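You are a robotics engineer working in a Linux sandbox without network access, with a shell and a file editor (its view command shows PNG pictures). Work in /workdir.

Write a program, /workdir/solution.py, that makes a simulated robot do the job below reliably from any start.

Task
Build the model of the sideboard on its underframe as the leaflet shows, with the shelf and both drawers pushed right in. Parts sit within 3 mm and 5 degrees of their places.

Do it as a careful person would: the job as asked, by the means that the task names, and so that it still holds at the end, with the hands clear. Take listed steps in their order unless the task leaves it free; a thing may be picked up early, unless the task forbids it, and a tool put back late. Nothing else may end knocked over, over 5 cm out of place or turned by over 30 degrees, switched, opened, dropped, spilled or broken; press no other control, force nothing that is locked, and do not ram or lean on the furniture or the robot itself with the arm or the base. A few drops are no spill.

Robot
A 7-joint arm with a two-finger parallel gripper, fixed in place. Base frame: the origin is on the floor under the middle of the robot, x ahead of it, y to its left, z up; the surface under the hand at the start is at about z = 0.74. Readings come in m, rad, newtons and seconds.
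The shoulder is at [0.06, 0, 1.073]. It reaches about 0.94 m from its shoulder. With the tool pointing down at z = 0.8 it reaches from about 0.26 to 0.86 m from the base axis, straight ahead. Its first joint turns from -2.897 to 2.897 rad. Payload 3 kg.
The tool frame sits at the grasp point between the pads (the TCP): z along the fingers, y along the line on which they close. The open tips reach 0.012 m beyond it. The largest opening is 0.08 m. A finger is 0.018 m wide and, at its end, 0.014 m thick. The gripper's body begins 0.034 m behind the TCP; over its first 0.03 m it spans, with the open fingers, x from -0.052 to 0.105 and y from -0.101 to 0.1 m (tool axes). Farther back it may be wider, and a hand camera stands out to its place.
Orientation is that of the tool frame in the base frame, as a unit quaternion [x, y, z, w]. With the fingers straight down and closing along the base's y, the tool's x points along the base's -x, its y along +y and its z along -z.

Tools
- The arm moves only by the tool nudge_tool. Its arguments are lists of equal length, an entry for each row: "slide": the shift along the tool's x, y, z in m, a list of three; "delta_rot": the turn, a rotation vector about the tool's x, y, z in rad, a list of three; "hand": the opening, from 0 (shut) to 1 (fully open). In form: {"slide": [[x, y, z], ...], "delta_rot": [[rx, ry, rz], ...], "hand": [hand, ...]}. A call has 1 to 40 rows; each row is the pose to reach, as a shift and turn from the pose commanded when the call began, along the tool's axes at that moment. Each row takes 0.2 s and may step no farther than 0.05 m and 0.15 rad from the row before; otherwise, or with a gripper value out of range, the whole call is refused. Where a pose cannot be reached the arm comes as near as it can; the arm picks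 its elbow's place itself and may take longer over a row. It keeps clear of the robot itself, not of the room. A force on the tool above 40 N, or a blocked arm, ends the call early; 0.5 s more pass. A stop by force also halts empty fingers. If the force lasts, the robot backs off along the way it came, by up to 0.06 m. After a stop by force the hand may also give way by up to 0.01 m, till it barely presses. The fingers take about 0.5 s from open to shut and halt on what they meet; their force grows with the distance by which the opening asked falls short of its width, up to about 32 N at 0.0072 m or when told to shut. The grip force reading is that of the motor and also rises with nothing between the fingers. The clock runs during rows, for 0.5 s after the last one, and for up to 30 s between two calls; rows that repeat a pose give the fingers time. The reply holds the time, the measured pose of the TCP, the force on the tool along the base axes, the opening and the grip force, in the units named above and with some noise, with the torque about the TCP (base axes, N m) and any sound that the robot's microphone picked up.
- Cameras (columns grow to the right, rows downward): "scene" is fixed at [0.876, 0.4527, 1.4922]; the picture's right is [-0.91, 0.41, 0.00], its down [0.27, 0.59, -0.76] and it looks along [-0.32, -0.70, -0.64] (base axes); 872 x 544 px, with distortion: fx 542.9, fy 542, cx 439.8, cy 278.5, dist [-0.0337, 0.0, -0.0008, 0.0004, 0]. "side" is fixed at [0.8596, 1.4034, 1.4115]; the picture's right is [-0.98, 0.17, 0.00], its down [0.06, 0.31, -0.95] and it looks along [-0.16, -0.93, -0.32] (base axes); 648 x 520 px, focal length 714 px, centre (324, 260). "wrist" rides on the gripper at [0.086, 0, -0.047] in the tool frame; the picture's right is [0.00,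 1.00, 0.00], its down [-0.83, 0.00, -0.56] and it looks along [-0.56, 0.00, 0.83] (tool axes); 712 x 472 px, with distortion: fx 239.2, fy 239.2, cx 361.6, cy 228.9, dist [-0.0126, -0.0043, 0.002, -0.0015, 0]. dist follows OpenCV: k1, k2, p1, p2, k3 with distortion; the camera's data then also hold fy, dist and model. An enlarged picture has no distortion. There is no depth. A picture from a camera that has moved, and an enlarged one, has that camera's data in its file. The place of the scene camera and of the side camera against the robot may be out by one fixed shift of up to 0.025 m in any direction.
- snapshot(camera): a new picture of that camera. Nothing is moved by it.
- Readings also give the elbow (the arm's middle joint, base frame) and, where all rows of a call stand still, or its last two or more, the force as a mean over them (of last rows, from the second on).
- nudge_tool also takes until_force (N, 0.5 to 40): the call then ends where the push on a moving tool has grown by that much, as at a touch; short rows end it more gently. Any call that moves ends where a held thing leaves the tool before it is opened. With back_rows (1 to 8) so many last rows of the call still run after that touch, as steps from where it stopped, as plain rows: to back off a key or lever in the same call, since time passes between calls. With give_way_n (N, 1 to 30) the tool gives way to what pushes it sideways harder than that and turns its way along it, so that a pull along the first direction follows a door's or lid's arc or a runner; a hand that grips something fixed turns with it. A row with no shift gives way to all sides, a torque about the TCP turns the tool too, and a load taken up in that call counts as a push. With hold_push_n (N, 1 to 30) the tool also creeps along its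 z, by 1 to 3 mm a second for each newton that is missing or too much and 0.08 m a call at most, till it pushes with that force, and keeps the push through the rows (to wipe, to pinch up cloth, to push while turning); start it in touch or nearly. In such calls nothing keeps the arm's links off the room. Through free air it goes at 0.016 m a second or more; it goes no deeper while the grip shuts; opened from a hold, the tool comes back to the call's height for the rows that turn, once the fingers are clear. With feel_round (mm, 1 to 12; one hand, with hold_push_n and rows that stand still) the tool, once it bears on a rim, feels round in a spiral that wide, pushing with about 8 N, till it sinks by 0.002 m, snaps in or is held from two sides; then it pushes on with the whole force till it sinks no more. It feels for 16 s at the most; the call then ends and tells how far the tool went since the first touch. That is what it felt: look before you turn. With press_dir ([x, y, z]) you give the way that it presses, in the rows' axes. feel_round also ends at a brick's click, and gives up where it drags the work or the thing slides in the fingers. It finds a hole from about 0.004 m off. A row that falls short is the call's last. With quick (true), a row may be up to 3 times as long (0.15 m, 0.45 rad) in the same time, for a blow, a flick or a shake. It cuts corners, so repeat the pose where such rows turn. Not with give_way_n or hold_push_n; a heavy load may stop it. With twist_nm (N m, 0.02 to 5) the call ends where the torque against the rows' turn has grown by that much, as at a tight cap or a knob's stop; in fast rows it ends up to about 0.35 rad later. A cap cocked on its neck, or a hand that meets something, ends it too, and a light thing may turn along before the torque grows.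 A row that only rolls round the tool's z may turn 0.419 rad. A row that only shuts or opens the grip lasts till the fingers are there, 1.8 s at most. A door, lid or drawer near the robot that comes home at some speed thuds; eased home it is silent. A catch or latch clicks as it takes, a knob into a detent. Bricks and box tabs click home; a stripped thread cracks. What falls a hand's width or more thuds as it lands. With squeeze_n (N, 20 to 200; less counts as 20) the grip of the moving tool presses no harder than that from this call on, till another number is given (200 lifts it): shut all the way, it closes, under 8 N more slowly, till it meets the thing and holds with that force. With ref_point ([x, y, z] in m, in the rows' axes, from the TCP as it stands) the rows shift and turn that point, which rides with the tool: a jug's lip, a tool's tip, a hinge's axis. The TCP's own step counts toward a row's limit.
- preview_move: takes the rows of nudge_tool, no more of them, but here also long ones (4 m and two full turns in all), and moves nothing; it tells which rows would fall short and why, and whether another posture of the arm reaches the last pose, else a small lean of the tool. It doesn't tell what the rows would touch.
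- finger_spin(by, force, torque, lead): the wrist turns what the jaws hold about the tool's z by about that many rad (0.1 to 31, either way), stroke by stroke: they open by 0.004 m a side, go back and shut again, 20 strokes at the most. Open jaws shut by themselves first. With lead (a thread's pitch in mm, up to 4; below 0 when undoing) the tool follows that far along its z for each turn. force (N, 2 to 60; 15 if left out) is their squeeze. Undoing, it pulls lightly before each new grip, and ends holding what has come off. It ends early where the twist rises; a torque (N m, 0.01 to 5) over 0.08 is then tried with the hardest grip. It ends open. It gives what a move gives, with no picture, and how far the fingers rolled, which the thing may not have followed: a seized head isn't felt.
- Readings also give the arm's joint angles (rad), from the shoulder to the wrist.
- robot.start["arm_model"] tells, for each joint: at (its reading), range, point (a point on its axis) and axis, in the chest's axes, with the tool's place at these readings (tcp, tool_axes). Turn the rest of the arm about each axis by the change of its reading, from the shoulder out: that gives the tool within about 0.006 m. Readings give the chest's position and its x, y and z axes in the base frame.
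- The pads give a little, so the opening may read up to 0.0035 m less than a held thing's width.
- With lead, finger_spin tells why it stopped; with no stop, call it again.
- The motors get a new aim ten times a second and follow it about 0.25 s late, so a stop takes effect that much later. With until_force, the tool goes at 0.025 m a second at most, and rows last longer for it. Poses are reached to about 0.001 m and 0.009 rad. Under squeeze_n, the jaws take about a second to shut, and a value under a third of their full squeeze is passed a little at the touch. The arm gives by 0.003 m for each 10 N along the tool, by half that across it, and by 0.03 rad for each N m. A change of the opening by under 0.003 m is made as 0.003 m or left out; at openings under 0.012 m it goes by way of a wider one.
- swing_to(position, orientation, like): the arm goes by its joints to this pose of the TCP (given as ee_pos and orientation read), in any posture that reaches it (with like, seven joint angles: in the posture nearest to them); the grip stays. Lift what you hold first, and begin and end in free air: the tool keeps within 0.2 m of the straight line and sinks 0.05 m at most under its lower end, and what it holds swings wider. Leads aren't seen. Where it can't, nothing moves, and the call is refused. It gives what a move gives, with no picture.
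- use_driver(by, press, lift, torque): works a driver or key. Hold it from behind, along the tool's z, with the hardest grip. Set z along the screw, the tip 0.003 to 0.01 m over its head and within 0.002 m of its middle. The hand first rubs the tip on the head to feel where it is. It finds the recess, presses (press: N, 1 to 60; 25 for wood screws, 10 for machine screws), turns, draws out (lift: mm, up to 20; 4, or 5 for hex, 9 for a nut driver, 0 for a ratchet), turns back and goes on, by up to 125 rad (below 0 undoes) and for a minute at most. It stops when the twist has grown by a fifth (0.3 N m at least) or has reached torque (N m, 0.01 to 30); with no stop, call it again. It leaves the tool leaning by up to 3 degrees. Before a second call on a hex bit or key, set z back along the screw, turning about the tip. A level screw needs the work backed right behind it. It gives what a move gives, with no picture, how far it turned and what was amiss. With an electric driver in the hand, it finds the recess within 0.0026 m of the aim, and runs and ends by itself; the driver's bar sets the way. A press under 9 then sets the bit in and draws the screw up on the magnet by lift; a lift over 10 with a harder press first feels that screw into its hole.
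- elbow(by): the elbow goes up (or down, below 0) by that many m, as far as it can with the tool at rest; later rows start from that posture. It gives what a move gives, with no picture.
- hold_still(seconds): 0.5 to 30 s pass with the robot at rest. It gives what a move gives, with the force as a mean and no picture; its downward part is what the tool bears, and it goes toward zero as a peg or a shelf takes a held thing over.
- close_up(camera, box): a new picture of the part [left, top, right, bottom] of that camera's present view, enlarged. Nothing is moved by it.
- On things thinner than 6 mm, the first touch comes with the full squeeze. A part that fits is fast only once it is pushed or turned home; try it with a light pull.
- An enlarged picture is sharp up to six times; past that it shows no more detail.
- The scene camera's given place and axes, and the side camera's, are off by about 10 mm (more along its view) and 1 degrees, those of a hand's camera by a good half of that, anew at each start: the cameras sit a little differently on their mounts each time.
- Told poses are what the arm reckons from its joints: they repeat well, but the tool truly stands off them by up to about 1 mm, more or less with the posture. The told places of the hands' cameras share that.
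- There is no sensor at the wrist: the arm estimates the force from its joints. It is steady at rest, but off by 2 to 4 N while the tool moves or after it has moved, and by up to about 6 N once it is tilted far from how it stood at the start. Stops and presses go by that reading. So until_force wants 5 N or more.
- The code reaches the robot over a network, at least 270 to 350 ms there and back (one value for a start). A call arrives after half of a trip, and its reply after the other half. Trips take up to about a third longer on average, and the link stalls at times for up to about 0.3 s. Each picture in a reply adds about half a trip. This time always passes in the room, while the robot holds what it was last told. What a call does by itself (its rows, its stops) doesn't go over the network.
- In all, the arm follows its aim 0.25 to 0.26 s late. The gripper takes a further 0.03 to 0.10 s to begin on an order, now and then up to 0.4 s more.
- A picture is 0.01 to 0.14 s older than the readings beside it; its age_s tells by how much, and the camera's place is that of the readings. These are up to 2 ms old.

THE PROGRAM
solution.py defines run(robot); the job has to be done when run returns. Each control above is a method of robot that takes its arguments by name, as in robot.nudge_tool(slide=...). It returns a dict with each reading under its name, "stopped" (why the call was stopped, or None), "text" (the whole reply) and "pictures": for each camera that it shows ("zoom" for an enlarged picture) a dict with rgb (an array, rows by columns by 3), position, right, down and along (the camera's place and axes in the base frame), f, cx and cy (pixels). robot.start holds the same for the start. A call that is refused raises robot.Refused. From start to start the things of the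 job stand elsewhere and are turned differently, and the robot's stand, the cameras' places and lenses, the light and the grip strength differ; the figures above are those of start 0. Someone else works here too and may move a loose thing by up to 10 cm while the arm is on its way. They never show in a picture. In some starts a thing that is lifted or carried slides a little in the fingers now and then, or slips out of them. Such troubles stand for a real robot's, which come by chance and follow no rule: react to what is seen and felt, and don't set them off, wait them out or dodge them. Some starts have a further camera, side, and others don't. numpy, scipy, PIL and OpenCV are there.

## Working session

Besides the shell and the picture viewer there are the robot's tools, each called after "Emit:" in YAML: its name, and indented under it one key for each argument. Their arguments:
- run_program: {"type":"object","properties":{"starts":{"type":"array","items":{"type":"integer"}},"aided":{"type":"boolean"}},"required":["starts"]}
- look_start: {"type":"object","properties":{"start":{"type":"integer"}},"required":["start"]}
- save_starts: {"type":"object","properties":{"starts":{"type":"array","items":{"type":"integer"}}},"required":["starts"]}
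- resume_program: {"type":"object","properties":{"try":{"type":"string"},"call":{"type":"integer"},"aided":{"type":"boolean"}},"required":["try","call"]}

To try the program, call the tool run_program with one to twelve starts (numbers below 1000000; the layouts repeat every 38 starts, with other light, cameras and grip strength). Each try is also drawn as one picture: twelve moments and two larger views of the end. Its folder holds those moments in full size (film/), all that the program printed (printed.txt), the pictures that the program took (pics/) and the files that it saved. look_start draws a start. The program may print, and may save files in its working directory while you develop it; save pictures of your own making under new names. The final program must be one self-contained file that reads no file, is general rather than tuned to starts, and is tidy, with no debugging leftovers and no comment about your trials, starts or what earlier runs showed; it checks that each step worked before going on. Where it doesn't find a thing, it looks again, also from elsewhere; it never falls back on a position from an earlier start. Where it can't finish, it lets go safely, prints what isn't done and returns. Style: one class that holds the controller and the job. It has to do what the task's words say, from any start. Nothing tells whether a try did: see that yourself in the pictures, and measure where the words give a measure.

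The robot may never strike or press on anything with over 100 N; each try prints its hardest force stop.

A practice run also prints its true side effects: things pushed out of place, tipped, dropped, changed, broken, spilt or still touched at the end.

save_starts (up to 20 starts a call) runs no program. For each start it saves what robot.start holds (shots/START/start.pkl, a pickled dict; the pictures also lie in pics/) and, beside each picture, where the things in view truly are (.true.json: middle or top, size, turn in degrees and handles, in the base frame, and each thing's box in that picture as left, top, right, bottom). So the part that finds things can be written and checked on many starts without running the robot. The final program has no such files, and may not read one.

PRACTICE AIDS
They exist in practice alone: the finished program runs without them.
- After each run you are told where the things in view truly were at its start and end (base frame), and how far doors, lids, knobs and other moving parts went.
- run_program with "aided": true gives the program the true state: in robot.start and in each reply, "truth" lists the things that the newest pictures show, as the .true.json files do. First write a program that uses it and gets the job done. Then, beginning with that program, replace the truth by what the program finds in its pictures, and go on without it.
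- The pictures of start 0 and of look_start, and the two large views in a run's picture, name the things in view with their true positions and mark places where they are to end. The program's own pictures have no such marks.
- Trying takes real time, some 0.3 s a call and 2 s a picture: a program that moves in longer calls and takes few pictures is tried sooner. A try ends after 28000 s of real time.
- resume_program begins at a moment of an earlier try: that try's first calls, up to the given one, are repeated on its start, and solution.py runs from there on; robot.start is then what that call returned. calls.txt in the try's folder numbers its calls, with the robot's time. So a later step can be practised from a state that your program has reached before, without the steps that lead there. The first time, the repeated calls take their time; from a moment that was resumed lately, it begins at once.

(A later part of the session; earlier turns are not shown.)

Emit:
resume_program:
  try: "019_start6"
  call: 37

```text
start 6: the program ran to its end; ended at 140 s after 11 calls; force stops 0; side effects: none; picture: runs/020_start6/film.png
truly, at the start (base frame, m): model underframe middle [0.435, -0.483, 0.762], turned 66.0 degrees; bottom board middle [0.456, -0.206, 0.746], turned -140.0 degrees; top board middle [0.368, -0.159, 0.746], turned -138.0 degrees; bottom board middle [0.144, -0.518, 0.746], turned 45.0 degrees; top board middle [0.108, -0.44, 0.746], turned -129.0 degrees; upright middle [0.733, -0.238, 0.801], turned 122.0 degrees; upright middle [0.751, -0.268, 0.801], turned 122.0 degrees; grooved upright middle [0.696, -0.179, 0.801], turned 122.0 degrees; grooved upright middle [0.714, -0.208, 0.801], turned 122.0 degrees; upright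 middle [0.77, -0.298, 0.801], turned 122.0 degrees; wide back panel middle [0.129, -0.77, 0.795], turned -151.0 degrees; narrow back panel middle [0.146, -0.801, 0.795], turned -151.0 degrees; narrow back panel middle [0.163, -0.832, 0.795], turned -151.0 degrees; wide back panel middle [0.18, -0.862, 0.795], turned -151.0 degrees; striped model door middle [0.096, -0.709, 0.795], turned -151.0 degrees; striped model door middle [0.112, -0.74, 0.795], turned -151.0 degrees
truly, at the end (base frame, m): model underframe middle [0.435, -0.483, 0.762], turned 66.0 degrees; bottom board middle [0.456, -0.206, 0.746], turned -140.0 degrees; top board middle [0.368, -0.159, 0.746], turned -138.0 degrees; bottom board middle [0.144, -0.518, 0.746], turned 45.0 degrees; top board middle [0.108, -0.44, 0.746], turned -129.0 degrees; upright middle [0.733, -0.238, 0.801], turned 122.0 degrees; upright middle [0.751, -0.268, 0.801], turned 122.0 degrees; grooved upright middle [0.696, -0.179, 0.801], turned 122.0 degrees; grooved upright middle [0.714, -0.208, 0.801], turned 122.0 degrees; upright middle [0.77, -0.298, 0.801], turned 122.0 degrees; wide back panel middle [0.129, -0.77, 0.795], turned -151.0 degrees; narrow back panel middle [0.146, -0.801, 0.795], turned -151.0 degrees; narrow back panel middle [0.163, -0.832, 0.795], turned -151.0 degrees; wide back panel middle [0.18, -0.862, 0.795], turned -151.0 degrees; striped model door middle [0.096, -0.709, 0.795], turned -151.0 degrees; striped model door middle [0.112, -0.74, 0.795], turned -151.0 degrees
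```

```bash
cd /workdir && cut -c1-420 runs/020_start6/log.txt; grep "^  *[0-9]* t" runs/019_start6/log.txt | head -3 | cut -c1-100
```

```text
resumed /workdir/runs/018_start0/ck0152.pkl
[-2.414, -1.33, 1.689, 1.67, 1.342, 1.433, -1.463] [0.3451, 0.1441, 1.139] [-0.27  0.66  0.9   0.82  0.   -0.  ]
 153 t108 send n6  err [0.10 0.20 1.10 | -1.9 -0.5 -0.0] F[0.0, -0.9, -0.4] q-2.4,-1.2,1.6,1.6,1.2,1.6,-1.4 w16.5  
elbow [-2.731, -0.557, 2.321, 1.681, 0.447, 1.101, -1.096] [0.2809, 0.0302, 1.3119] 110.2 width: 0.0165
finger_force: 0.2
joint angles: [-2.731, -0.557, 2.321, 1.681, 0.447, 1.101, -1.096]
elbow: [0.2809, 0.0302, 1.3119]
out of reach, approached as far as the arm can: row 1
chest position: [0.0, 0.0001, 1.0732]
chest axes: [[1.0, 0.0, 0.0001], [0.0, 1.0, 0.0001], [-0.0001, -0.0001, 1.0]]
 155 t114 send n13  err [1.04 0.05 -0.04 | 5.3 -3.4 -1.1] F[0.15, -1.67, 0.33] q-1.7,-0.6,1.1,2.4,0.6,1.1,-0.4 w16.5  
[0.1443, 0.1301, 1.361]
 156 t118 send n20  err [-0.66 -0.05 -0.04 | -2.0 -0.0 -4.0] F[-1.2, -1.5, -0.2] q-2.2,0.7,0.9,1.5,-0.6,1.2,-1.2 w16.5  
[-0.0239, -0.2428, 1.2741]
 157 t124 send n22  err [-0.68 0.77 0.26 | 0.5 1.9 1.2] F[0.0, -1.3, 0.6] q-2.7,0.8,1.7,2.5,-0.9,1.0,-2.9 w16.5  
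[-0.094, -0.1669, 1.3081]
 159 t131 send n28  err [0.52 -0.13 -0.04 | -1.0 -1.8 1.1] F[-0.7, -0.7, 0.0] q-2.8,0.4,1.8,2.5,-0.6,0.8,0.4 w16.5  
[-0.0259, -0.1181, 1.365]
 160 t134 send n20  err [8.53 -12.21 99.46 | 2.0 0.1 535.4] F[-0.8, -0.3, 0.4] q-2.9,0.7,1.8,2.6,-0.8,1.0,2.1 w16.5  MISS
       {'out of reach, approached as far as the arm can': 'row 12 (row 12: joint 1, 7 at its end (1 is at the shoulder); short by 0.005 m and 0.14 rad)'}
[-0.095, -0.1279, 1.3301]
 161 t135 send n20  err [-388.95 -14.10 -42.84 | 0.6 2.3 -1962.7] F[-0.8, -0.7, 0.5] q-2.9,0.7,1.8,2.6,-0.8,1.0,2.1 w16.5  MISS
       {'out of reach, approached as far as the arm can': 'row 1 (row 1: joint 1, 7 at its end (1 is at the shoulder); short by 0.017 m and 0.0 rad)'}
[-0.0998, -0.129, 1.3268]
swing [-1.19, -0.15, 0.672, 2.262, 0.108, 1.0, -0.082] 139.0 [-0.40 0.24 0.14 | 1.9 -0.5 1.1] , 0.0]
force: [-0.3, -0.2, -0.8]
torque: [0.03, 0.05, -0.01]
gripper_width: 0.0165
finger_force: 0.1
joint angles: [-1.19, -0.15, 0.672, 2.262, 0.108, 1.0, -0.082]
elbow: [0.1141, 0.0041, 1.3951]
chest position: [0.0001, 0.0002, 1.0732]
chest axes: [[1.0, 0.0, 0.0], [0.0, 1.0, 0.0], [0.0, 0.0, 1.0]]
swing [-1.19, -0.15, 0.672, 2.262, 0.106, 1.0, -0.082] 140.0 [-0.26 0.28 0.34 | 3.9 -1.0 1.1] , 0.0]
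force: [-0.3, -0.1, -0.8]
torque: [0.02, 0.04, -0.01]
gripper_width: 0.0165
finger_force: 0.0
joint angles: [-1.19, -0.15, 0.672, 2.262, 0.106, 1.0, -0.082]
elbow: [0.1141, 0.0041, 1.3951]
chest position: [0.0001, 0.0002, 1.0732]
chest axes: [[1.0, 0.0, 0.0], [0.0, 1.0, 0.0], [0.0, 0.0, 1.0]]
END real 186
   1 t1 send n1  err [0.00 0.60 0.40 | 0.0 0.0 0.0] F[-0.2, -0.9, -0.8] T[0.1, -0.02, -0.09] w80.0  
   2 t5 send n15  err [0.03 0.42 0.10 | -0.3 -2.8 1.9] F[0.4, -0.8, -1.2] T[0.09, 0.06, -0.03] w80.0
   4 t8 send n10  err [-0.08 -0.03 -0.41 | -2.5 1.4 -2.7] F[0.02, -1.09, -0.16] T[0.03, -0.06, -0.04
```

```bash
cd /workdir && ls && wc -l src/* && cat build.py && cat src/10_geom.py src/15_arm.py
```

```text
brief.sh
build.py
calan.pkl
cals.pkl
dev.py
dim.py
ik.py
layouts.pkl
mont.py
old
pics
q.py
q2.py
q3.py
runs
shots
solution.py
src
start0
sub.py
t_cal.py
t_find.py
truth.py
v
x
   60 src/10_geom.py
   87 src/15_arm.py
  107 src/20_shapes.py
   74 src/25_kit.py
  151 src/30_vision.py
  171 src/35_find.py
  230 src/50_robot.py
   60 src/60_handle.py
  170 src/65_handle.py
  174 src/70_job.py
   77 src/90_dev.py
 1361 total
import sys,glob,os
src=''.join(open(f).read() for f in sorted(glob.glob('/workdir/src/[0-8]*.py')))
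if sys.argv[1]=='final':
    src=''.join(l for l in src.splitlines(True) if '#DEV' not in l).rstrip()+'\n'
else:
    src+='\n'+open('/workdir/src/90_dev.py').read()+'\n'+open(sys.argv[1]).read()
compile(src,'solution.py','exec'); open('/workdir/solution.py','w').write(src)
import itertools
from types import SimpleNamespace

import cv2
import numpy as np
from scipy import fft
from scipy.ndimage import gaussian_filter
from scipy.optimize import least_squares
from scipy.spatial.transform import Rotation

MM = 0.001
EYE = np.eye(4)


# ---------------------------------------------------------------- poses (4 x 4 matrices)

def pose(position=(0, 0, 0), turn=(0, 0, 0)):
    """A pose from a position and a rotation vector or matrix."""
    turn = np.asarray(turn, float)
    result = np.eye(4)
    result[:3, :3] = turn if turn.ndim == 2 else Rotation.from_rotvec(turn).as_matrix()
    result[:3, 3] = position
    return result


def flat(x, y, z=0.0, yaw=0.0):
    return pose((x, y, z), (0, 0, yaw))


def at_mm(x, y, z, degrees=0):
    return flat(x * MM, y * MM, z * MM, np.radians(degrees))


def inv(a):
    return pose(-a[:3, :3].T @ a[:3, 3], a[:3, :3].T)


def apply(a, points):
    return np.asarray(points, float) @ a[:3, :3].T + a[:3, 3]


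def shifted(a, by):
    return pose(a[:3, 3] + by, a[:3, :3])


def rotvec(a):
    return Rotation.from_matrix(a[:3, :3]).as_rotvec()


def yaw_of(a):
    return np.arctan2(a[1, 0], a[0, 0])


def wrap(angle):
    return (angle + np.pi) % (2 * np.pi) - np.pi


def norm(v, axis=-1):
    return np.linalg.norm(v, axis=axis)

# ---------------------------------------------------------------- the arm and its hand

SHOULDER = np.array([0.06, 0.0, 1.073])
DOWN = np.diag([-1.0, 1.0, -1.0])
UP = np.array([0.0, 0.0, 1.0])
CAMERA_MOUNT = pose((0.0858, 0.0, -0.0479), Rotation.from_euler("zy", (np.pi / 2, -0.5974)).as_matrix())
TABLE_HEIGHT = 0.74
WIDEST = 0.08
ROW_SHIFT, ROW_TURN, ROWS = 0.045, 0.14, 40
TWIST_LIMITS = (-2.07, 3.64)
ARM_LENGTH = 0.7194


def to_polar(tool):
    """Bearing and distance from the shoulder, height, twist of the hand and its lean."""
    x, y = tool[:2, 3] - SHOULDER[:2]
    bearing = np.arctan2(y, x)
    turn = flat(0, 0, 0, -bearing)[:3, :3] @ tool[:3, :3]
    axis = np.cross(-UP, turn[:, 2])
    lean = axis / max(norm(axis), 1e-9) * np.arctan2(norm(axis), -turn[2, 2])
    middle = np.mean(TWIST_LIMITS)
    twist = middle + wrap(yaw_of(pose(turn=-lean)[:3, :3] @ turn @ DOWN) - middle)
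    return np.array([bearing, np.hypot(x, y), tool[2, 3], twist, lean[0], lean[1]])


def from_polar(bearing, radius, height, twist=0.0, lean_x=0.0, lean_y=0.0):
    """The tool pose; with no twist and lean it points down, its camera toward the robot."""
    return (flat(*SHOULDER[:2], 0, bearing) @ pose((radius, 0, height), (lean_x, lean_y, 0))
            @ flat(0, 0, 0, twist) @ pose(turn=DOWN))


def stretch(tool):
    """How far the wrist is from the shoulder at this tool pose."""
    to_hand = tool[:3, 3] - 0.207 * tool[:3, 2] - SHOULDER
    along = to_hand @ tool[:3, 2]
    return np.hypot(along, np.sqrt(to_hand @ to_hand - along ** 2) - 0.088)


def within_reach(tool):
    """The pose, drawn toward the robot if the arm is too short for it."""
    outward = (tool[:3, 3] - SHOULDER) * (1, 1, 0)
    return shifted(tool, -outward / norm(outward) * 1.1 * max(0, stretch(tool) - ARM_LENGTH + 0.006))


def strain(tool):
    """Zero where the arm gets to this pose with ease, above one where it may not."""
    twist = to_polar(tool)[3]
    return (max(0, stretch(tool) - ARM_LENGTH + 0.02) / 0.012
            + max(0, TWIST_LIMITS[0] + 0.3 - twist, twist - TWIST_LIMITS[1] + 0.3) / 0.4)


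def rows_between(start, end, shift=ROW_SHIFT, turn=ROW_TURN):
    """Poses on the straight way from start to end."""
    way, spin = end[:3, 3] - start[:3, 3], rotvec(inv(start) @ end)
    count = int(np.ceil(max(norm(way) / shift, norm(spin) / turn, 1e-6)))
    return [shifted(start @ pose(turn=spin * part), way * part) for part in np.arange(1, count + 1) / count]


def rows_around(start, end):
    """Poses on the way round the robot from one set of polar values to another."""
    change = np.abs(end - start)
    way = np.hypot(change[0] * max(start[1], end[1]), norm(change[1:3]))
    spin = np.hypot(abs((end - start)[[0, 3]].sum()), norm(change[4:])) + change[0] * max(norm(start[4:]), norm(end[4:]))
    count = int(np.ceil(max(way / ROW_SHIFT, spin / ROW_TURN, 1e-6)))
    return [from_polar(*(start + (end - start) * part)) for part in np.arange(1, count + 1) / count]


def hand_boxes(opening):
    """Boxes round the fingers, the body, the camera and the wrist, in the tool frame."""
    half = opening / MM / 2
    fingers = [box(width, (side * half, side * (half + thickness)), span) for side in (-1, 1)
               for width, thickness, span in ((18, 14, (-8, 12)), (21, 20, (-20, -8)), (21, 27, (-34, -20)))]
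    return np.array(fingers + [box(63, 202, (-100, -34)), box((-52, -30), 60, (-105, -55)),
                               box((30, 105), 30, (-85, -34)), box(96, 96, (-260, -100))])


def tool_at(x, y, z, yaw=0, lean=0):
    """A tool pose in a thing's frame (mm, degrees).

    With no yaw it closes along y, its camera toward -x; a lean above zero lifts the camera.
    """
    return at_mm(x, y, z, yaw) @ pose(turn=DOWN) @ pose(turn=(0, np.radians(lean), 0))


def make_grip(tool, width, spare):
    return SimpleNamespace(pose=tool, width=width * MM, opening=min((width + spare) * MM, WIDEST))
```

```bash
cd /workdir && cat src/20_shapes.py src/25_kit.py src/50_robot.py
```

```text
# ---------------------------------------------------------------- shapes

def box(x, y, z):
    """A box from its spans in mm; a single number is a span about zero."""
    spans = [(-s / 2, s / 2) if np.isscalar(s) else sorted(s) for s in (x, y, z)]
    return np.array(spans, float).T * MM


def about(middle, size):
    return middle - size / 2, middle + size / 2


def make_shape(solids, cuts=(), rings=()):
    """Points on the edges of a solid made of boxes, and boxes that fill it."""
    ticks = [np.unique(np.round([b[:, k] for b in list(solids) + list(cuts)], 6)) for k in range(3)]
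    middles = np.stack(np.meshgrid(*[(t[1:] + t[:-1]) / 2 for t in ticks], indexing="ij"), -1)
    full = np.zeros(middles.shape[:3], bool)
    for boxes, value in ((solids, True), (cuts, False)):
        for low, high in boxes:
            full[((middles > low) & (middles < high)).all(-1)] = value
    padded = np.pad(full, 1)
    points, along, outward, weight = [], [], [], []
    for axis in range(3):
        a, b = (axis + 1) % 3, (axis + 2) % 3
        cells = padded.transpose(a, b, axis).astype(int)
        for i, j in np.ndindex(len(ticks[a]), len(ticks[b])):
            around = cells[i:i + 2, j:j + 2].reshape(4, -1)
            sides = np.array([[1, 1, -1, -1], [1, -1, 1, -1]]) @ around * (around.sum(0) % 2)
            begin = 0
            for side, run in itertools.groupby(map(tuple, sides.T)):
                end = begin + len(list(run))
                if any(side):
                    low, high = ticks[axis][begin - 1], ticks[axis][end - 1]
                    length = (high - low) / MM
                    count = int(np.ceil(length / (2.0 if length < 30 else 4.0)))
                    inset = min(1.3, length / 2) * MM
                    for value in np.linspace(low + inset, high - inset, count):
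                        points.append(np.roll([value, ticks[a][i], ticks[b][j]], axis))
                        along.append(np.eye(3)[axis])
                        outward.append(np.roll([0, *side], axis))
                        weight.append(1.0 if around[:, begin].sum() == 1 else 0.4)
                begin = end
    for x, y, z, radius in rings:
        for angle in np.linspace(0, 2 * np.pi, 10, endpoint=False):
            c, s = np.cos(angle), np.sin(angle)
            points.append(np.array([x + radius * c, y + radius * s, z]) * MM)
            along.append([-s, c, 0])
            outward.append([0, 0, 1])
            weight.append(1.0)
    boxes = []
    while full.any():
        low = np.argwhere(full)[0]
        high = low + 1
        for axis in range(3):
            while high[axis] < full.shape[axis] and full[tuple(map(slice, low, high + np.eye(3, dtype=int)[axis]))].all():
                high[axis] += 1
        full[tuple(map(slice, low, high))] = False
        boxes.append([[ticks[k][corner[k]] for k in range(3)] for corner in (low, high)])
    return SimpleNamespace(points=np.array(points), along=np.array(along, float), weight=np.array(weight),
                           outward=np.array(outward, float), solids=[(EYE, np.array(boxes))],
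                           hull=np.array([[t[0] for t in ticks], [t[-1] for t in ticks]]))


def placed(shape, where):
    """The solids of a shape at a pose."""
    return [(where @ at, boxes) for at, boxes in shape.solids]


def corners(shape):
    return np.array(list(itertools.product(*shape.hull.T)))


def apart(shape, a, b):
    """How far a shape's corners move, at most, from one pose to another."""
    return norm(apply(a, corners(shape)) - apply(b, corners(shape))).max()


def join(members):
    """One shape from pairs of shape and pose."""
    def turned(name):
        return np.vstack([getattr(shape, name) @ at[:3, :3].T for shape, at in members])
    points = np.vstack([apply(at, shape.points) for shape, at in members])
    return SimpleNamespace(points=points, hull=np.array([points.min(0), points.max(0)]),
                           along=turned("along"), outward=turned("outward"),
                           weight=np.concatenate([shape.weight for shape, _ in members]),
                           solids=[solid for shape, at in members for solid in placed(shape, at)])


def clearance(solids, obstacles, far=0.05):
    """A lower bound of the distance between two sets of solids; below zero they overlap."""
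    def unpack(group):
        return (np.vstack([apply(at, boxes.mean(1)) for at, boxes in group]),
                np.vstack([np.repeat(at[None, :3, :3], len(boxes), 0) for at, boxes in group]).transpose(0, 2, 1),
                np.vstack([(boxes[:, 1] - boxes[:, 0]) / 2 for _, boxes in group]))
    (middle_a, axes_a, half_a), (middle_b, axes_b, half_b) = unpack(solids), unpack(obstacles)
    outside = np.abs(np.einsum("abk,bjk->abj", middle_a[:, None] - middle_b, axes_b)) - half_b
    a, b = np.nonzero(norm(np.maximum(outside, 0)) - norm(half_a)[:, None] < far)
    crossed = np.cross(axes_a[a, :, None], axes_b[b, None]).reshape(-1, 9, 3)
    crossed = np.where(norm(crossed)[..., None] > 1e-3, crossed, UP)
    ways = np.hstack([axes_a[a], axes_b[b], crossed / norm(crossed)[..., None]])
    gaps = np.abs(np.einsum("nwk,nk->nw", ways, middle_a[a] - middle_b[b]))
    for axes, half in ((axes_a[a], half_a[a]), (axes_b[b], half_b[b])):
        gaps -= np.einsum("nwj,nj->nw", np.abs(ways @ axes.transpose(0, 2, 1)), half)
    return min(gaps.max(1).min(initial=far), far) if len(a) else far


# ---------------------------------------------------------------- the kit (mm)
# The model's x runs along it, its y to the back. Plates have their thickness along their own x.

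STATIONS = (-163, -78, 0, 78, 163)
BAYS = [(a + b) / 2 for a, b in zip(STATIONS, STATIONS[1:])]
RACK_SLOTS = [-87.5 + 35 * k for k in range(6)]
MORTISES = [box(about(x, 7.7), 16.7, (0, 11)) for x in STATIONS]
UPRIGHT = [box(7, 89.5, (10.5, 96.5))] + [box(7, about(y, 16), (0, 107)) for y in (-22.5, 22.5)]
LEAFLET_SLOPE = pose(turn=(np.pi / 3, 0, 0))
HALF_TURN = flat(0, 0, 0, np.pi)


def rack_shape(slot):
    return make_shape([box(200, 100, (0, 30))], [box(about(x, slot), 100, (8, 30)) for x in RACK_SLOTS])


SHAPES = {
    "underframe": make_shape([box(300, about(y, 14), (24, 36)) for y in (-22.5, 22.5)]
                             + [box(about(x, 18), 84, (0, 24)) for x in (-135, 135)],
                             rings=[(x, y, 44, 1.8) for x in (-120, 120) for y in (-22.5, 22.5)]),
    "bottom board": make_shape([box(342, 44.6, (0, 11))], MORTISES + [box(319, (13.3, 19.0), (5, 11))],
                               [(x, 0, 11, 3.35) for x in (-120, 120)]),
    "top board": make_shape([box(348, 44.6, (0, 11))], MORTISES),
    "upright": make_shape(UPRIGHT),
    "grooved upright": make_shape(UPRIGHT, [box((-3.5, -1.1), 89.5, (50.5, 56.5))]),
    "wide panel": make_shape([box(5, 76.6, (0, 94))]),
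    "narrow panel": make_shape([box(5, 69.5, (0, 94))]),
    "door": make_shape([box(5, 77, (0, 94))]),
    "shelf": make_shape([box(5, 74.4, (0, 80.5))]),
    "drawer": make_shape([box(69.8, 80, (0, 38.7)), box(5, (-50, -40), about(19.35, 5))], [box(61.8, (-35, 36), (3, 38.7))]),
    "upright rack": rack_shape(8.4),
    "panel rack": rack_shape(6.4),
    "leaflet": join([(make_shape([box(420, (6, 306), (-2, 0)), box((8, 191), (30, 80), (0, 0.3))]), LEAFLET_SLOPE)]),
}
# Heights of the edges by which a thing is found from above.
LEVELS = {"underframe": (36,), "bottom board": (11,), "top board": (11,), "drawer": (38.7,), "upright rack": (30, 104.5, 115),
          "panel rack": (30, 102), "leaflet": (5, 26, 69, 265)}
RACK_CONTENTS = {
    "upright rack": ["grooved upright"] * 2 + ["upright"] * 3 + ["shelf"],
    "panel rack": ["door", "door", "wide panel", "narrow panel", "narrow panel", "wide panel"],
}


def in_slot(index):
    """Where a plate stands in a rack."""
    return at_mm(RACK_SLOTS[index], 0, 8)


def board_grips(depth, off_middle=0):
    """Across the board, the finger tips so many mm below its top."""
    return [make_grip(tool_at(x, 0, 23 - depth, yaw), 44.6, 7.4) for yaw in (0, 180) for x in {off_middle, -off_middle}]


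def face_grips(kind):
    """On a plate's two faces, from above."""
    thickness, height = (7, 79) if "upright" in kind else (5, 78)
    return [make_grip(tool_at(0, 0, height, yaw), thickness, 9) for yaw in (90, -90)]


def edge_grips(kind):
    """On a plate's two edges, leaning so that the arm reaches farther."""
    width, height = (61, 109.5) if "upright" in kind else (np.ptp(SHAPES[kind].hull[:, 1]) / MM, 88)
    inward = 0.2 * ("upright" in kind)
    return [make_grip(tool_at(side * inward * lean, 0, height, 90 + 90 * -side, lean), width, 10)
            for side in (-1, 1) for lean in (15, 20, 25, 30, 35)]


SHELF_LEVEL = pose(turn=[[0, 1, 0], [0, 0, -1], [-1, 0, 0]])
SHELF_GRIPS = [make_grip(tool_at(0, 0, 68.5, 180, 45), 74.4, 10)]
DRAWER_GRIPS = [make_grip(tool_at(0, -32, 33, 90, -lean), 69.8, 11) for lean in (15, 8)]
DRAWER_SHIFT_GRIPS = [make_grip(tool_at(0, y, 33, yaw, lean), 69.8, 11) for yaw in (90, -90) for y in (0, -25, 25) for lean in (0, 20, -20)]
BAY_DEPTH = 80.9 * MM


# ---------------------------------------------------------------- the job

LYING = np.array([5 * MM, 5 * MM, 0.3 * MM, 0.002, 0.002, 0.1])
TAPS = [(0, 0)] + [(radius * MM * np.cos(angle), radius * MM * np.sin(angle))
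                   for radius, count in ((1.3, 4), (2.2, 8)) for angle in np.arange(count) * 2 * np.pi / count]
ROBOT_COLUMN = (EYE, np.array([box((-150, 170), 280, (0, 1200))]))


class Stuck(Exception):
    """The job can't go on."""


class Lost(Exception):
    """The part is no longer in the fingers."""


class Sideboard:
    """Drives the arm and builds the model."""

    def __init__(self, robot):
        self.robot = robot
        self.reply = robot.start
        self.offset = np.zeros(3)
        self.offsets = []
        self.aim = self.tool()
        self.aim_doubt = 1.0
        self.opening = WIDEST
        self.correction = EYE
        self.lens = make_view(robot.start["pictures"]["wrist"], WIDEST, EYE)
        self.table = TABLE_HEIGHT
        self.things = []
        self.model = None
        self.held = None
        self.hold = EYE
        self.grip = None
        self.ground = None
        self.done = 0

    # ------------------------------------------------------------ moving

    def tool(self):
        """The measured pose of the tool, in the frame in which the wrist camera is told."""
        return pose(self.reply["ee_pos"] + self.offset, Rotation.from_quat(self.reply["orientation"]).as_matrix())

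    def send(self, rows, free=True, **options):
        """Go through these poses; tells whether the arm got to the last one.

        Rows count from the commanded pose, which is never told, so it is reckoned along and
        drawn toward the readings whenever the tool stands free.
        """
        while rows:
            steps = list(itertools.takewhile(lambda step: norm(rotvec(step)) < 2.9, (inv(self.aim) @ row for row in rows[:ROWS])))
            self.reply = self.robot.nudge_tool(slide=[step[:3, 3].tolist() for step in steps],
                                               delta_rot=[rotvec(step).tolist() for step in steps],
                                               hand=[self.opening / WIDEST] * len(steps), **options)
            self.aim, rows = rows[len(steps) - 1], rows[len(steps):]
            miss = inv(self.aim) @ self.tool()
            if self.held and not self.opening and self.reply["gripper_width"] < self.grip.width / 3:
                self.aim, self.aim_doubt = self.tool(), 1.0
                log('LOST', self.reply['text'][-600:].replace('\n', ' / '), self.reply['stopped'])  #DEV
                raise Lost
            if self.reply["stopped"] or norm(miss[:3, 3]) > 0.012 or norm(rotvec(miss)) > 0.06:
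                self.aim, self.aim_doubt = self.tool(), 1.0
                return False
            if free:
                way = max(norm(step[:3, 3]) for step in steps)
                shift_doubt = self.aim_doubt * (1 + (way / 0.08) ** 2)
                self.aim = self.aim @ pose(miss[:3, 3] * shift_doubt / (1 + shift_doubt),
                                           rotvec(miss) * self.aim_doubt / (1 + self.aim_doubt))
                self.aim_doubt = self.aim_doubt / (1 + self.aim_doubt) + 0.002
        return True

    def line(self, goal, step=0.02, rest=1, **options):
        return self.send(rows_between(self.aim, goal, step) + [goal] * rest, **options)

    def set_hand(self, opening, **options):
        self.opening = float(np.clip(opening, 0, WIDEST))
        self.send([self.aim], free=False, **options)

    def moving_solids(self, tools):
        """The hand at each of these tool poses, and the part in it with room to slide down."""
        boxes = hand_boxes(max(self.opening, self.reply["gripper_width"]))
        solids = [(tool, boxes) for tool in tools]
        if self.held:
            solids += [(shifted(tool @ self.hold, -UP * 0.015), SHAPES[self.held.kind].hull[None]) for tool in tools]
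        return solids

    def stands(self, thing, without=()):
        return not any(thing is other for other in (self.held, *without))

    def solids(self, *without):
        """All that stands on the table."""
        return [solid for thing in self.things if self.stands(thing, without) for solid in placed(SHAPES[thing.kind], thing.pose)]

    def obstacles(self, *without):
        return self.solids(*without) + [ROBOT_COLUMN, (flat(0, 0, self.table), np.array([box(3000, 3000, (-100, 0))]))]

    def travel(self, goal):
        """Go up, round the robot clear of all things, and down to the goal."""
        start, end = to_polar(self.aim), to_polar(goal)
        obstacles = self.obstacles()
        if norm(goal[:3, 3] - self.aim[:3, 3]) > 0.15:
            obstacles.append((flat(0, 0, self.table), np.array([box(3000, 3000, (0, 70))])))
        best = None
        for height, radius in itertools.product(max(start[2], end[2]) + np.array([0, 0.03, 0.06, 0.1, 0.15, 0.2, 0.27]), (None, 0.5, 0.42)):
            stops = [np.r_[p[0], r or p[1], height, p[3:]] for p, r in ((start, None), (start, radius), (end, radius), (end, None))]
            rows = [within_reach(row) for a, b in zip(stops, stops[1:]) if np.any(a != b) for row in rows_around(a, b)]
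            room = clearance(self.moving_solids(rows or [goal]), obstacles)
            if best is None or room > best[0] + 2 * MM:
                best = room, within_reach(from_polar(*stops[0])), rows
            if room > 0.015:
                break
        _, raised, rows = best
        rise = rows_between(self.aim, raised, 0.03) + [raised] if raised[2, 3] > self.aim[2, 3] + MM else []
        rows = rise + rows
        rows += rows_between(rows[-1] if rows else self.aim, goal, 0.03)
        return self.send(rows + [goal])

    # ------------------------------------------------------------ seeing

    def look(self, points=None):
        """A view from the wrist, enlarged to these points if any are given."""
        reply = None
        if points is not None:
            view = self.lens
            view.pose = self.tool() @ CAMERA_MOUNT @ self.correction
            size = np.array(view.image.shape[1::-1])
            pixels = project(view, points)
            pixels = pixels[in_picture(view, pixels)]
            if len(pixels):
                low, high = pixels.min(0), pixels.max(0)
                half = size / 2 * np.clip(((high - low + 30) / size).max(), 0.17, 1)
                middle = np.clip((low + high) / 2, half, size - half)
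                if half[0] < 0.42 * size[0]:
                    reply = self.robot.close_up(camera="wrist", box=np.r_[middle - half, middle + half].astype(int).tolist())
        reply = reply or self.robot.snapshot(camera="wrist")
        view = make_view(next(iter(reply["pictures"].values())), self.reply["gripper_width"], self.correction)
        self.offsets.append(view.tool[:3, 3] - self.reply["ee_pos"])
        change = np.median(self.offsets[-9:], 0) - self.offset
        self.offset, self.aim = self.offset + change, shifted(self.aim, change)
        if self.held:
            view.hand += placed(SHAPES[self.held.kind], view.tool @ self.hold)
        return view

    def add(self, kind, where, base=None, seat=None):
        self.things.append(SimpleNamespace(kind=kind, pose=where, home=where, eased=None, base=base, seat=seat))
        return self.things[-1]

    def all_of(self, kind):
        return [thing for thing in self.things if thing.kind == kind]

    def members(self, base):
        return [thing for thing in self.things if thing.base is base]

    def whole(self, base):
        """The shape of a thing with all that sits in it."""
        return join([(SHAPES[base.kind], EYE)] + [(SHAPES[part.kind], inv(base.pose) @ part.pose) for part in self.members(base)])

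    def shift_whole(self, base, where):
        for part in self.members(base):
            part.pose = where @ inv(base.pose) @ part.pose
        base.pose = where

    def find(self, views, shape, levels, middle, reach, without=(), two_ways=True, base=None):
        """Places on the table for a shape, clear of the known things and of each other, the best first."""
        base = flat(0, 0, self.table) if base is None else base
        others = self.solids(*without)
        taken = [(thing.pose, SHAPES[thing.kind].hull[None]) for thing in self.things if self.stands(thing, without)] + [ROBOT_COLUMN]
        fits, seen = [], []
        for guess in likely_poses(views, shape, base, self.table + np.array(levels) * MM, middle, reach, np.pi if two_ways else 2 * np.pi):
            if clearance([(guess, shape.hull[None])], taken) > -8 * MM:
                guess = search_pose(views, shape, guess, others, (5 * MM, 5 * MM, 0, 0, 0, 0.04), 4)
                fits += [fit_pose(views, shape, guess @ turn, others, LYING) for turn in (EYE, HALF_TURN)[:1 + two_ways]]
        for fit in sorted(fits, key=lambda fit: -fit.support):
            if fit.count > 40 and clearance([(fit.pose, shape.hull[None])], taken) > -8 * MM:
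                seen.append(fit)
                taken.append((fit.pose, shape.hull[None]))
        return seen

    def survey(self):
        """Look over the table, learn how the camera sits, and find the kit."""
        scene = self.robot.start["pictures"]["scene"]
        spot = scene["position"] + scene["along"] * (self.table - scene["position"][2]) / scene["along"][2]
        bearing = np.arctan2(*(spot - SHOULDER)[1::-1])
        middle = from_polar(bearing, 0.45, self.table)[:3, 3]
        side = 1 if to_polar(self.aim)[0] > bearing else -1
        self.line(shifted(self.aim, UP * (1.1 - self.aim[2, 3])), 0.04, 0)
        tours = ([(0.65 * side, 0.38, 1.08), (0.55 * side, 0.54, 1.1, 0.9 * side), (0.1 * side, 0.52, 1.08, 1.7), (0, 0.42, 1.1, 3.0, 0, -0.3),
                  (0, 0.36, 1.04), (-0.1 * side, 0.52, 1.08, -1.5), (-0.55 * side, 0.54, 1.1, -0.9 * side), (-0.65 * side, 0.38, 1.08)],
                 [(-side, 0.5, 1.06, 0.8), (-0.3 * side, 0.45, 1.03, 0.5), (0.3 * side, 0.45, 1.03, -0.5), (side, 0.5, 1.06, -0.8)])
        views = []
        for tour in tours:
            for turn, *rest in tour:
                self.travel(from_polar(bearing + turn, *rest))
                views.append(self.look())
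            self.correction, self.table, marks = calibrate(views, middle)
            if marks > 60 and self.find_kit(views, middle):
                return
        raise Stuck("the kit was not found on the table")

    def find_kit(self, views, middle):
        self.things = []
        for kind, number, least in (("bottom board", 2, 0.7), ("top board", 2, 0.7), ("underframe", 1, 0.65), ("upright rack", 1, 0.55),
                                    ("panel rack", 1, 0.55), ("drawer", 2, 0.62), ("leaflet", 1, 0.6)):
            contents = RACK_CONTENTS.get(kind, [])
            shape = join([(SHAPES[kind], EYE)] + [(SHAPES[name], in_slot(k)) for k, name in enumerate(contents)])
            fits = self.find(views, shape, LEVELS[kind], middle, 0.65, two_ways=kind not in ("upright rack", "leaflet"))[:number]
            if len(fits) < number or fits[-1].support < least:
                return False
            for fit in fits:
                if kind == "underframe" and fit.pose[:3, 1] @ (fit.pose[:3, 3] - SHOULDER) < 0:
                    fit.pose = fit.pose @ HALF_TURN
                base = self.add(kind, fit.pose)
                if kind == "drawer":
                    self.tell_front(views, base)
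                for k, name in enumerate(contents):
                    self.add(name, fit.pose @ in_slot(k), base, in_slot(k))
        self.model = self.all_of("underframe")[0]
        feet = np.vstack([apply(thing.pose, corners(SHAPES[thing.kind]))[:, :2] for thing in self.things if thing.kind != "leaflet"])
        self.ground = cv2.convexHull(feet.astype(np.float32))
        return True

    def tell_front(self, views, drawer):
        """Turn what is known of a drawer so that its dark wall is its front."""
        rims = np.array([[(x, y, 39) for x in range(-24, 25, 4)] for y in (-37.5, 37.5)]) * MM
        front, back = brightness(views, apply(drawer.pose, rims), self.solids(drawer))
        log('     front %.2f' % (front / back))  #DEV
        if front > back:
            drawer.pose = drawer.pose @ HALF_TURN
```

```bash
cd /workdir && cat src/60_handle.py src/65_handle.py
```

```text
    def measure(self, views, thing, spread, search=None, whole=False, expected=None):
        """Fit a thing, or the thing with all that sits in it, to the views; nothing is changed by it."""
        shape = self.whole(thing) if whole else SHAPES[thing.kind]
        others = self.solids(thing, *(self.members(thing) if whole else ()))
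        where = thing.pose if search is None else search_pose(views, shape, thing.pose, others, search)
        return fit_pose(views, shape, where, others, spread, thing.pose if expected is None else expected)

    def locate(self, view, base):
        """Bring a thing on the table, with all that sits in it, up to date from this view."""
        level = flat(*base.pose[:2, 3], self.table, yaw_of(base.pose))
        fit = self.measure([view], base, LYING, (4 * MM, 4 * MM, 0, 0, 0, 0.025), True, level)
        if fit.count < 40 or fit.support < 0.55:
            return False
        self.shift_whole(base, fit.pose)
        return True

    def seek(self, base):
        """Look round for a thing that is no longer where it stood."""
        shape, members = self.whole(base), self.members(base)
        levels = (36, 47) if base is self.model else LEVELS[base.kind]
        bearing, radius = to_polar(base.pose)[:2]
        views = []
        for reach, tour in ((0.14, ((-0.12, -0.06, 0.5), (0.12, -0.06, -0.5))), (0.3, ((0.25, 0.0, -1.0), (0, -0.18, 0), (-0.25, 0.0, 1.0)))):
            for sideways, outward, twist in tour:
                near = np.clip(radius + outward, 0.3, 0.72)
                self.travel(from_polar(bearing + sideways / near, near, self.table + 0.29, twist))
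                views.append(self.look())
            fits = self.find(views, shape, levels, base.pose[:3, 3], reach, [base] + members, False, base.pose)
            if fits and fits[0].support > 0.6:
                turned = fit_pose(views, shape, fits[0].pose @ HALF_TURN, self.solids(base, *members), LYING)
                for fit in (fits[0], turned):
                    fit.support += 0.03 * fit.pose[:3, 0] @ base.pose[:3, 0]
                self.shift_whole(base, max(fits[0], turned, key=lambda fit: fit.support).pose)
                if base.kind == "drawer":
                    self.tell_front(views, base)
                return
        raise Stuck(f"the {base.kind} was not found again")

    def measure_hold(self, view):
        """See how the part sits in the fingers: it may have slid along the pads and turned about their axis."""
        shape = SHAPES[self.held.kind]
        in_hand = join([(shape, self.hold)])
        in_hand.weight *= 1 + 4 * np.abs(in_hand.along[:, 1])
        bare = SimpleNamespace(**{**vars(view), "hand": view.hand[:1]})
        others = self.solids()
        fit = fit_pose([bare], in_hand, view.tool, others, np.array([0.2 * MM, 0.5 * MM, 0.2 * MM, 0.0015, 0.002, 0.0015]))
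        least = fit.support + 0.1
        log('     kept %.2f %s' % (fit.support, pv(inv(view.tool) @ fit.pose)))  #DEV
        slides = [pose(-view.tool[2, :3] * (1, 0, 1) * sink * MM, (0, turn, 0)) for sink in (0, 8, 16, 24) for turn in (0, -0.14, 0.14)]
        for slide in slides[:1 if fit.support > 0.78 else None]:
            slid = view.tool @ slide
            for share in (1, 0.4):
                slid = search_pose([bare], in_hand, slid, others, np.array([5 * MM, 0, 5 * MM, 0, 0.08, 0]) * share, 7)
            slid = fit_pose([bare], in_hand, slid, others, np.array([2 * MM, 0.3 * MM, 2 * MM, 0.0015, 0.03, 0.0015]))
            if slid.support > least and slid.count > 40:
                fit, least = slid, slid.support
        self.hold = inv(view.tool) @ fit.pose @ self.hold
        view.hand = bare.hand + placed(shape, view.tool @ self.hold)
        return fit

    # ------------------------------------------------------------ handling

    def effort(self, tool, opening, *without):
        """Near zero where the arm gets to this pose with ease and the hand has room, above one where not."""
        room = clearance([(tool, hand_boxes(opening))], self.obstacles(*without)[:-1])
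        return (max(strain(tool), strain(shifted(tool, UP * 0.07))) + 0.03 * abs(to_polar(tool)[3])
                + max(0, 4 * MM - room) / (4 * MM) + 0.1 * max(0, 0.02 - room) / 0.02)

    def take(self, part, grip):
        """Look at a part from above its grip, close on it and lift it; tells whether that worked."""
        base = part.base or part
        self.opening = grip.opening
        self.travel(within_reach(shifted(part.pose @ grip.pose, UP * 0.07)))
        view = self.look(apply(base.pose, SHAPES[base.kind].points) if base is not part else None)
        if not self.locate(view, base):
            self.seek(base)
            return False
        if base is not part:
            part.pose = self.measure([view], part, np.array([0.3 * MM, 2 * MM, 0.2 * MM, 0.002, 0.004, 0.004])).pose
        goal = part.pose @ grip.pose
        depth = apply(part.pose, corners(SHAPES[part.kind]))[:, 2].max() - goal[2, 3] + 0.015
        self.line(shifted(goal, UP * (depth + 4 * MM)))
        if self.line(goal, 4 * MM, until_force=9):
            self.set_hand(0)
            if abs(self.reply["gripper_width"] - grip.width + 1.5 * MM) < 2.6 * MM:
                off = inv(self.tool()) @ goal
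                self.hold = pose(off[:3, 3] * (1, 0, 1), rotvec(off) * (0, 1, 0)) @ inv(grip.pose)
                self.held, self.grip, part.base = part, grip, None
                self.line(shifted(self.aim, UP * 0.05), 0.012)
                self.measure_hold(self.look())
                return True
            self.set_hand(grip.opening)
        self.line(shifted(self.aim, UP * 0.05))
        return False

    def has_slid(self):
        """Is the part in the hand far from where it was gripped?"""
        return apart(SHAPES[self.held.kind], self.hold, inv(self.grip.pose)) > 8 * MM

    def carrying(self, where):
        """The tool pose that puts the part in the hand at this pose."""
        return where @ inv(self.hold)

    def sight(self, base, seat, aside):
        """From beside the seat, see both the part in the hand and the thing that is to take it."""
        for _ in range(3):
            self.travel(self.carrying(base.pose @ shifted(seat, aside)))
            view = self.look()
            self.measure_hold(view)
            if self.locate(view, base):
                return
            self.seek(base)
        raise Stuck(f"the {base.kind} can't be made out")

    def steady(self, goal):
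        """Go to the goal, and turn off it and back till the tool's attitude is right for the part in it."""
        self.line(goal)
        levers = apply(self.hold, corners(SHAPES[self.held.kind]))
        for _ in range(4):
            error = rotvec(inv(goal) @ self.tool())
            if norm(np.cross(error, levers)).max() < 0.65 * MM:
                break
            self.send([goal @ pose(turn=-error / norm(error) * 0.012)] + [goal] * 2)

    def height_over(self, target):
        """How far the part in the hand has still to sink, at its highest corner."""
        points = corners(SHAPES[self.held.kind])
        return (apply(self.tool() @ self.hold, points) - apply(target, points))[:, 2].max()

    def enter(self, target, rim):
        """Tap round till the part is past a rim of its seat; gives where the seat proved to be."""
        def over(spot, height):
            return self.carrying(shifted(spot, UP * (rim + height)))

        if not self.line(over(target, 3 * MM), 8 * MM, 0, until_force=9):
            return None
        self.steady(over(target, 2.5 * MM))
        for x, y in TAPS:
            spot = target @ flat(x, y)
            lift = [over(spot, 2 * MM)] * 3 if x or y else []
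            self.send(lift + [over(spot, height * MM) for height in (0.5, -1.5, -3, -3)], free=False)
            log('     TAP %s rim %.1f at %.1f %.1f left %.1f' % (self.held.kind, rim / MM, x / MM, y / MM, (self.height_over(target) - rim) / MM))  #DEV
            if self.height_over(target) < rim - 1.4 * MM:
                return spot
        return None

    def lower(self, base, seat, rims, aside, rest=0.0):
        """Lower the part in the hand into its seat and let go; tells whether it went in.

        rims are the heights (mm) over the seat at which it has to find its way, rest where it is let go.
        """
        part, rest = self.held, (rest + 0.3) * MM
        for _ in range(3):
            self.sight(base, seat, np.add(aside, (0, 0, rims[0] + 28)) * MM)
            target = base.pose @ seat
            self.line(self.carrying(shifted(target, UP * (rims[0] + 25) * MM)), 0.025, 0)
            for rim in rims:
                target = self.enter(target, rim * MM)
                if target is None:
                    break
            else:
                self.line(self.carrying(shifted(target, UP * rest)), 2 * MM, free=False, until_force=8)
                if "board" in part.kind:
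                    self.measure_hold(self.look())
                log('     LEFT %.1f' % ((self.height_over(target) - rest) / MM))  #DEV
                if self.height_over(target) < rest + 1.6 * MM:
                    self.let_go(base, seat)
                    return True
            self.line(shifted(self.aim, UP * (rims[0] * MM + 0.02 - self.height_over(base.pose @ seat))), 0.01, free=False)
        return False

    def let_go(self, base=None, seat=None, away=UP * 0.07):
        part = self.held
        part.pose, part.base, part.seat = self.tool() @ self.hold, base, seat
        self.set_hand(self.grip.opening)
        self.held = None
        self.line(within_reach(shifted(self.aim, away)), 0.015)

    def sits_well(self, part, spread, search):
        """Look at a part that was let go and tell whether it is in its seat."""
        view = self.look()
        part.pose = part.base.pose @ part.seat
        self.locate(view, part.base)
        fit = self.measure([view], part, np.array(spread) * MM, np.array(search) * MM)
        off = apart(SHAPES[part.kind], fit.pose, part.pose)
        log('     SITS %s off %.1f sup %.2f' % (part.kind, off / MM, fit.support))  #DEV
        if off > 2.2 * MM:
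            part.pose = fit.pose
        return fit.support > 0.5 and off <= 2.2 * MM

    def free_spot(self, radius, yaw=0.0):
        """A pose on the table with this much room round it, its y away from the robot but for the yaw."""
        obstacles = self.obstacles()[:-1]
        spots = [flat(*from_polar(bearing, distance, 0)[:2, 3], self.table, bearing - np.pi / 2 + yaw)
                 for bearing in to_polar(self.model.pose)[0] + np.arange(-1, 1.01, 0.08) for distance in np.arange(0.4, 0.65, 0.03)]

        def merit(spot):
            inside = cv2.pointPolygonTest(self.ground, tuple(spot[:2, 3]), True)
            room = clearance([(spot, np.array([box(1, 1, (0, 200))]))], obstacles, 0.2)
            return min(inside + 0.03, room, radius + 0.04) - 0.02 * norm(spot[:3, 3] - self.aim[:3, 3])
        return max(spots, key=merit)

    def set_down(self):
        """Put the part in the hand away: a plate into the nearest free slot of its rack, anything else on the table."""
        part = self.held
        racks = [rack for kind, contents in RACK_CONTENTS.items() if part.kind in contents for rack in self.all_of(kind)]
        if racks:
            rack = racks[0]
            seats = [in_slot(k) @ turn for k in range(6) for turn in (EYE, HALF_TURN)
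                     if all(abs(other.seat[0, 3] - in_slot(k)[0, 3]) > 0.01 for other in self.members(rack))]
            seat = min(seats, key=lambda seat: self.effort(self.carrying(rack.pose @ seat), self.grip.opening) + 8 * seat[0, 3])
            if not self.lower(rack, seat, (22,), (0, 0, 0)):
                raise Stuck(f"the {part.kind} doesn't go into its rack")
            part.pose = rack.pose @ seat
            return
        spot = self.free_spot(0.12) if part.kind == "drawer" else part.home
        self.travel(self.carrying(shifted(spot, UP * 0.04)))
        self.measure_hold(self.look())
        self.line(self.carrying(shifted(spot, UP * 0.3 * MM)), 4 * MM, free=False, until_force=7)
        self.let_go()
        part.pose = spot

    def bring_near(self, part):
        """Move a part that can't be gripped as its seat asks to a place where it can."""
        grips = DRAWER_SHIFT_GRIPS if part.kind == "drawer" else edge_grips(part.kind) if part.base else board_grips(9)
        grip = min(grips, key=lambda grip: self.effort(part.pose @ grip.pose, grip.opening, part) + 0.5 * (1 + grip.pose[2, 2]))
        if self.take(part, grip):
            self.set_down()
            part.eased = part.pose
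```

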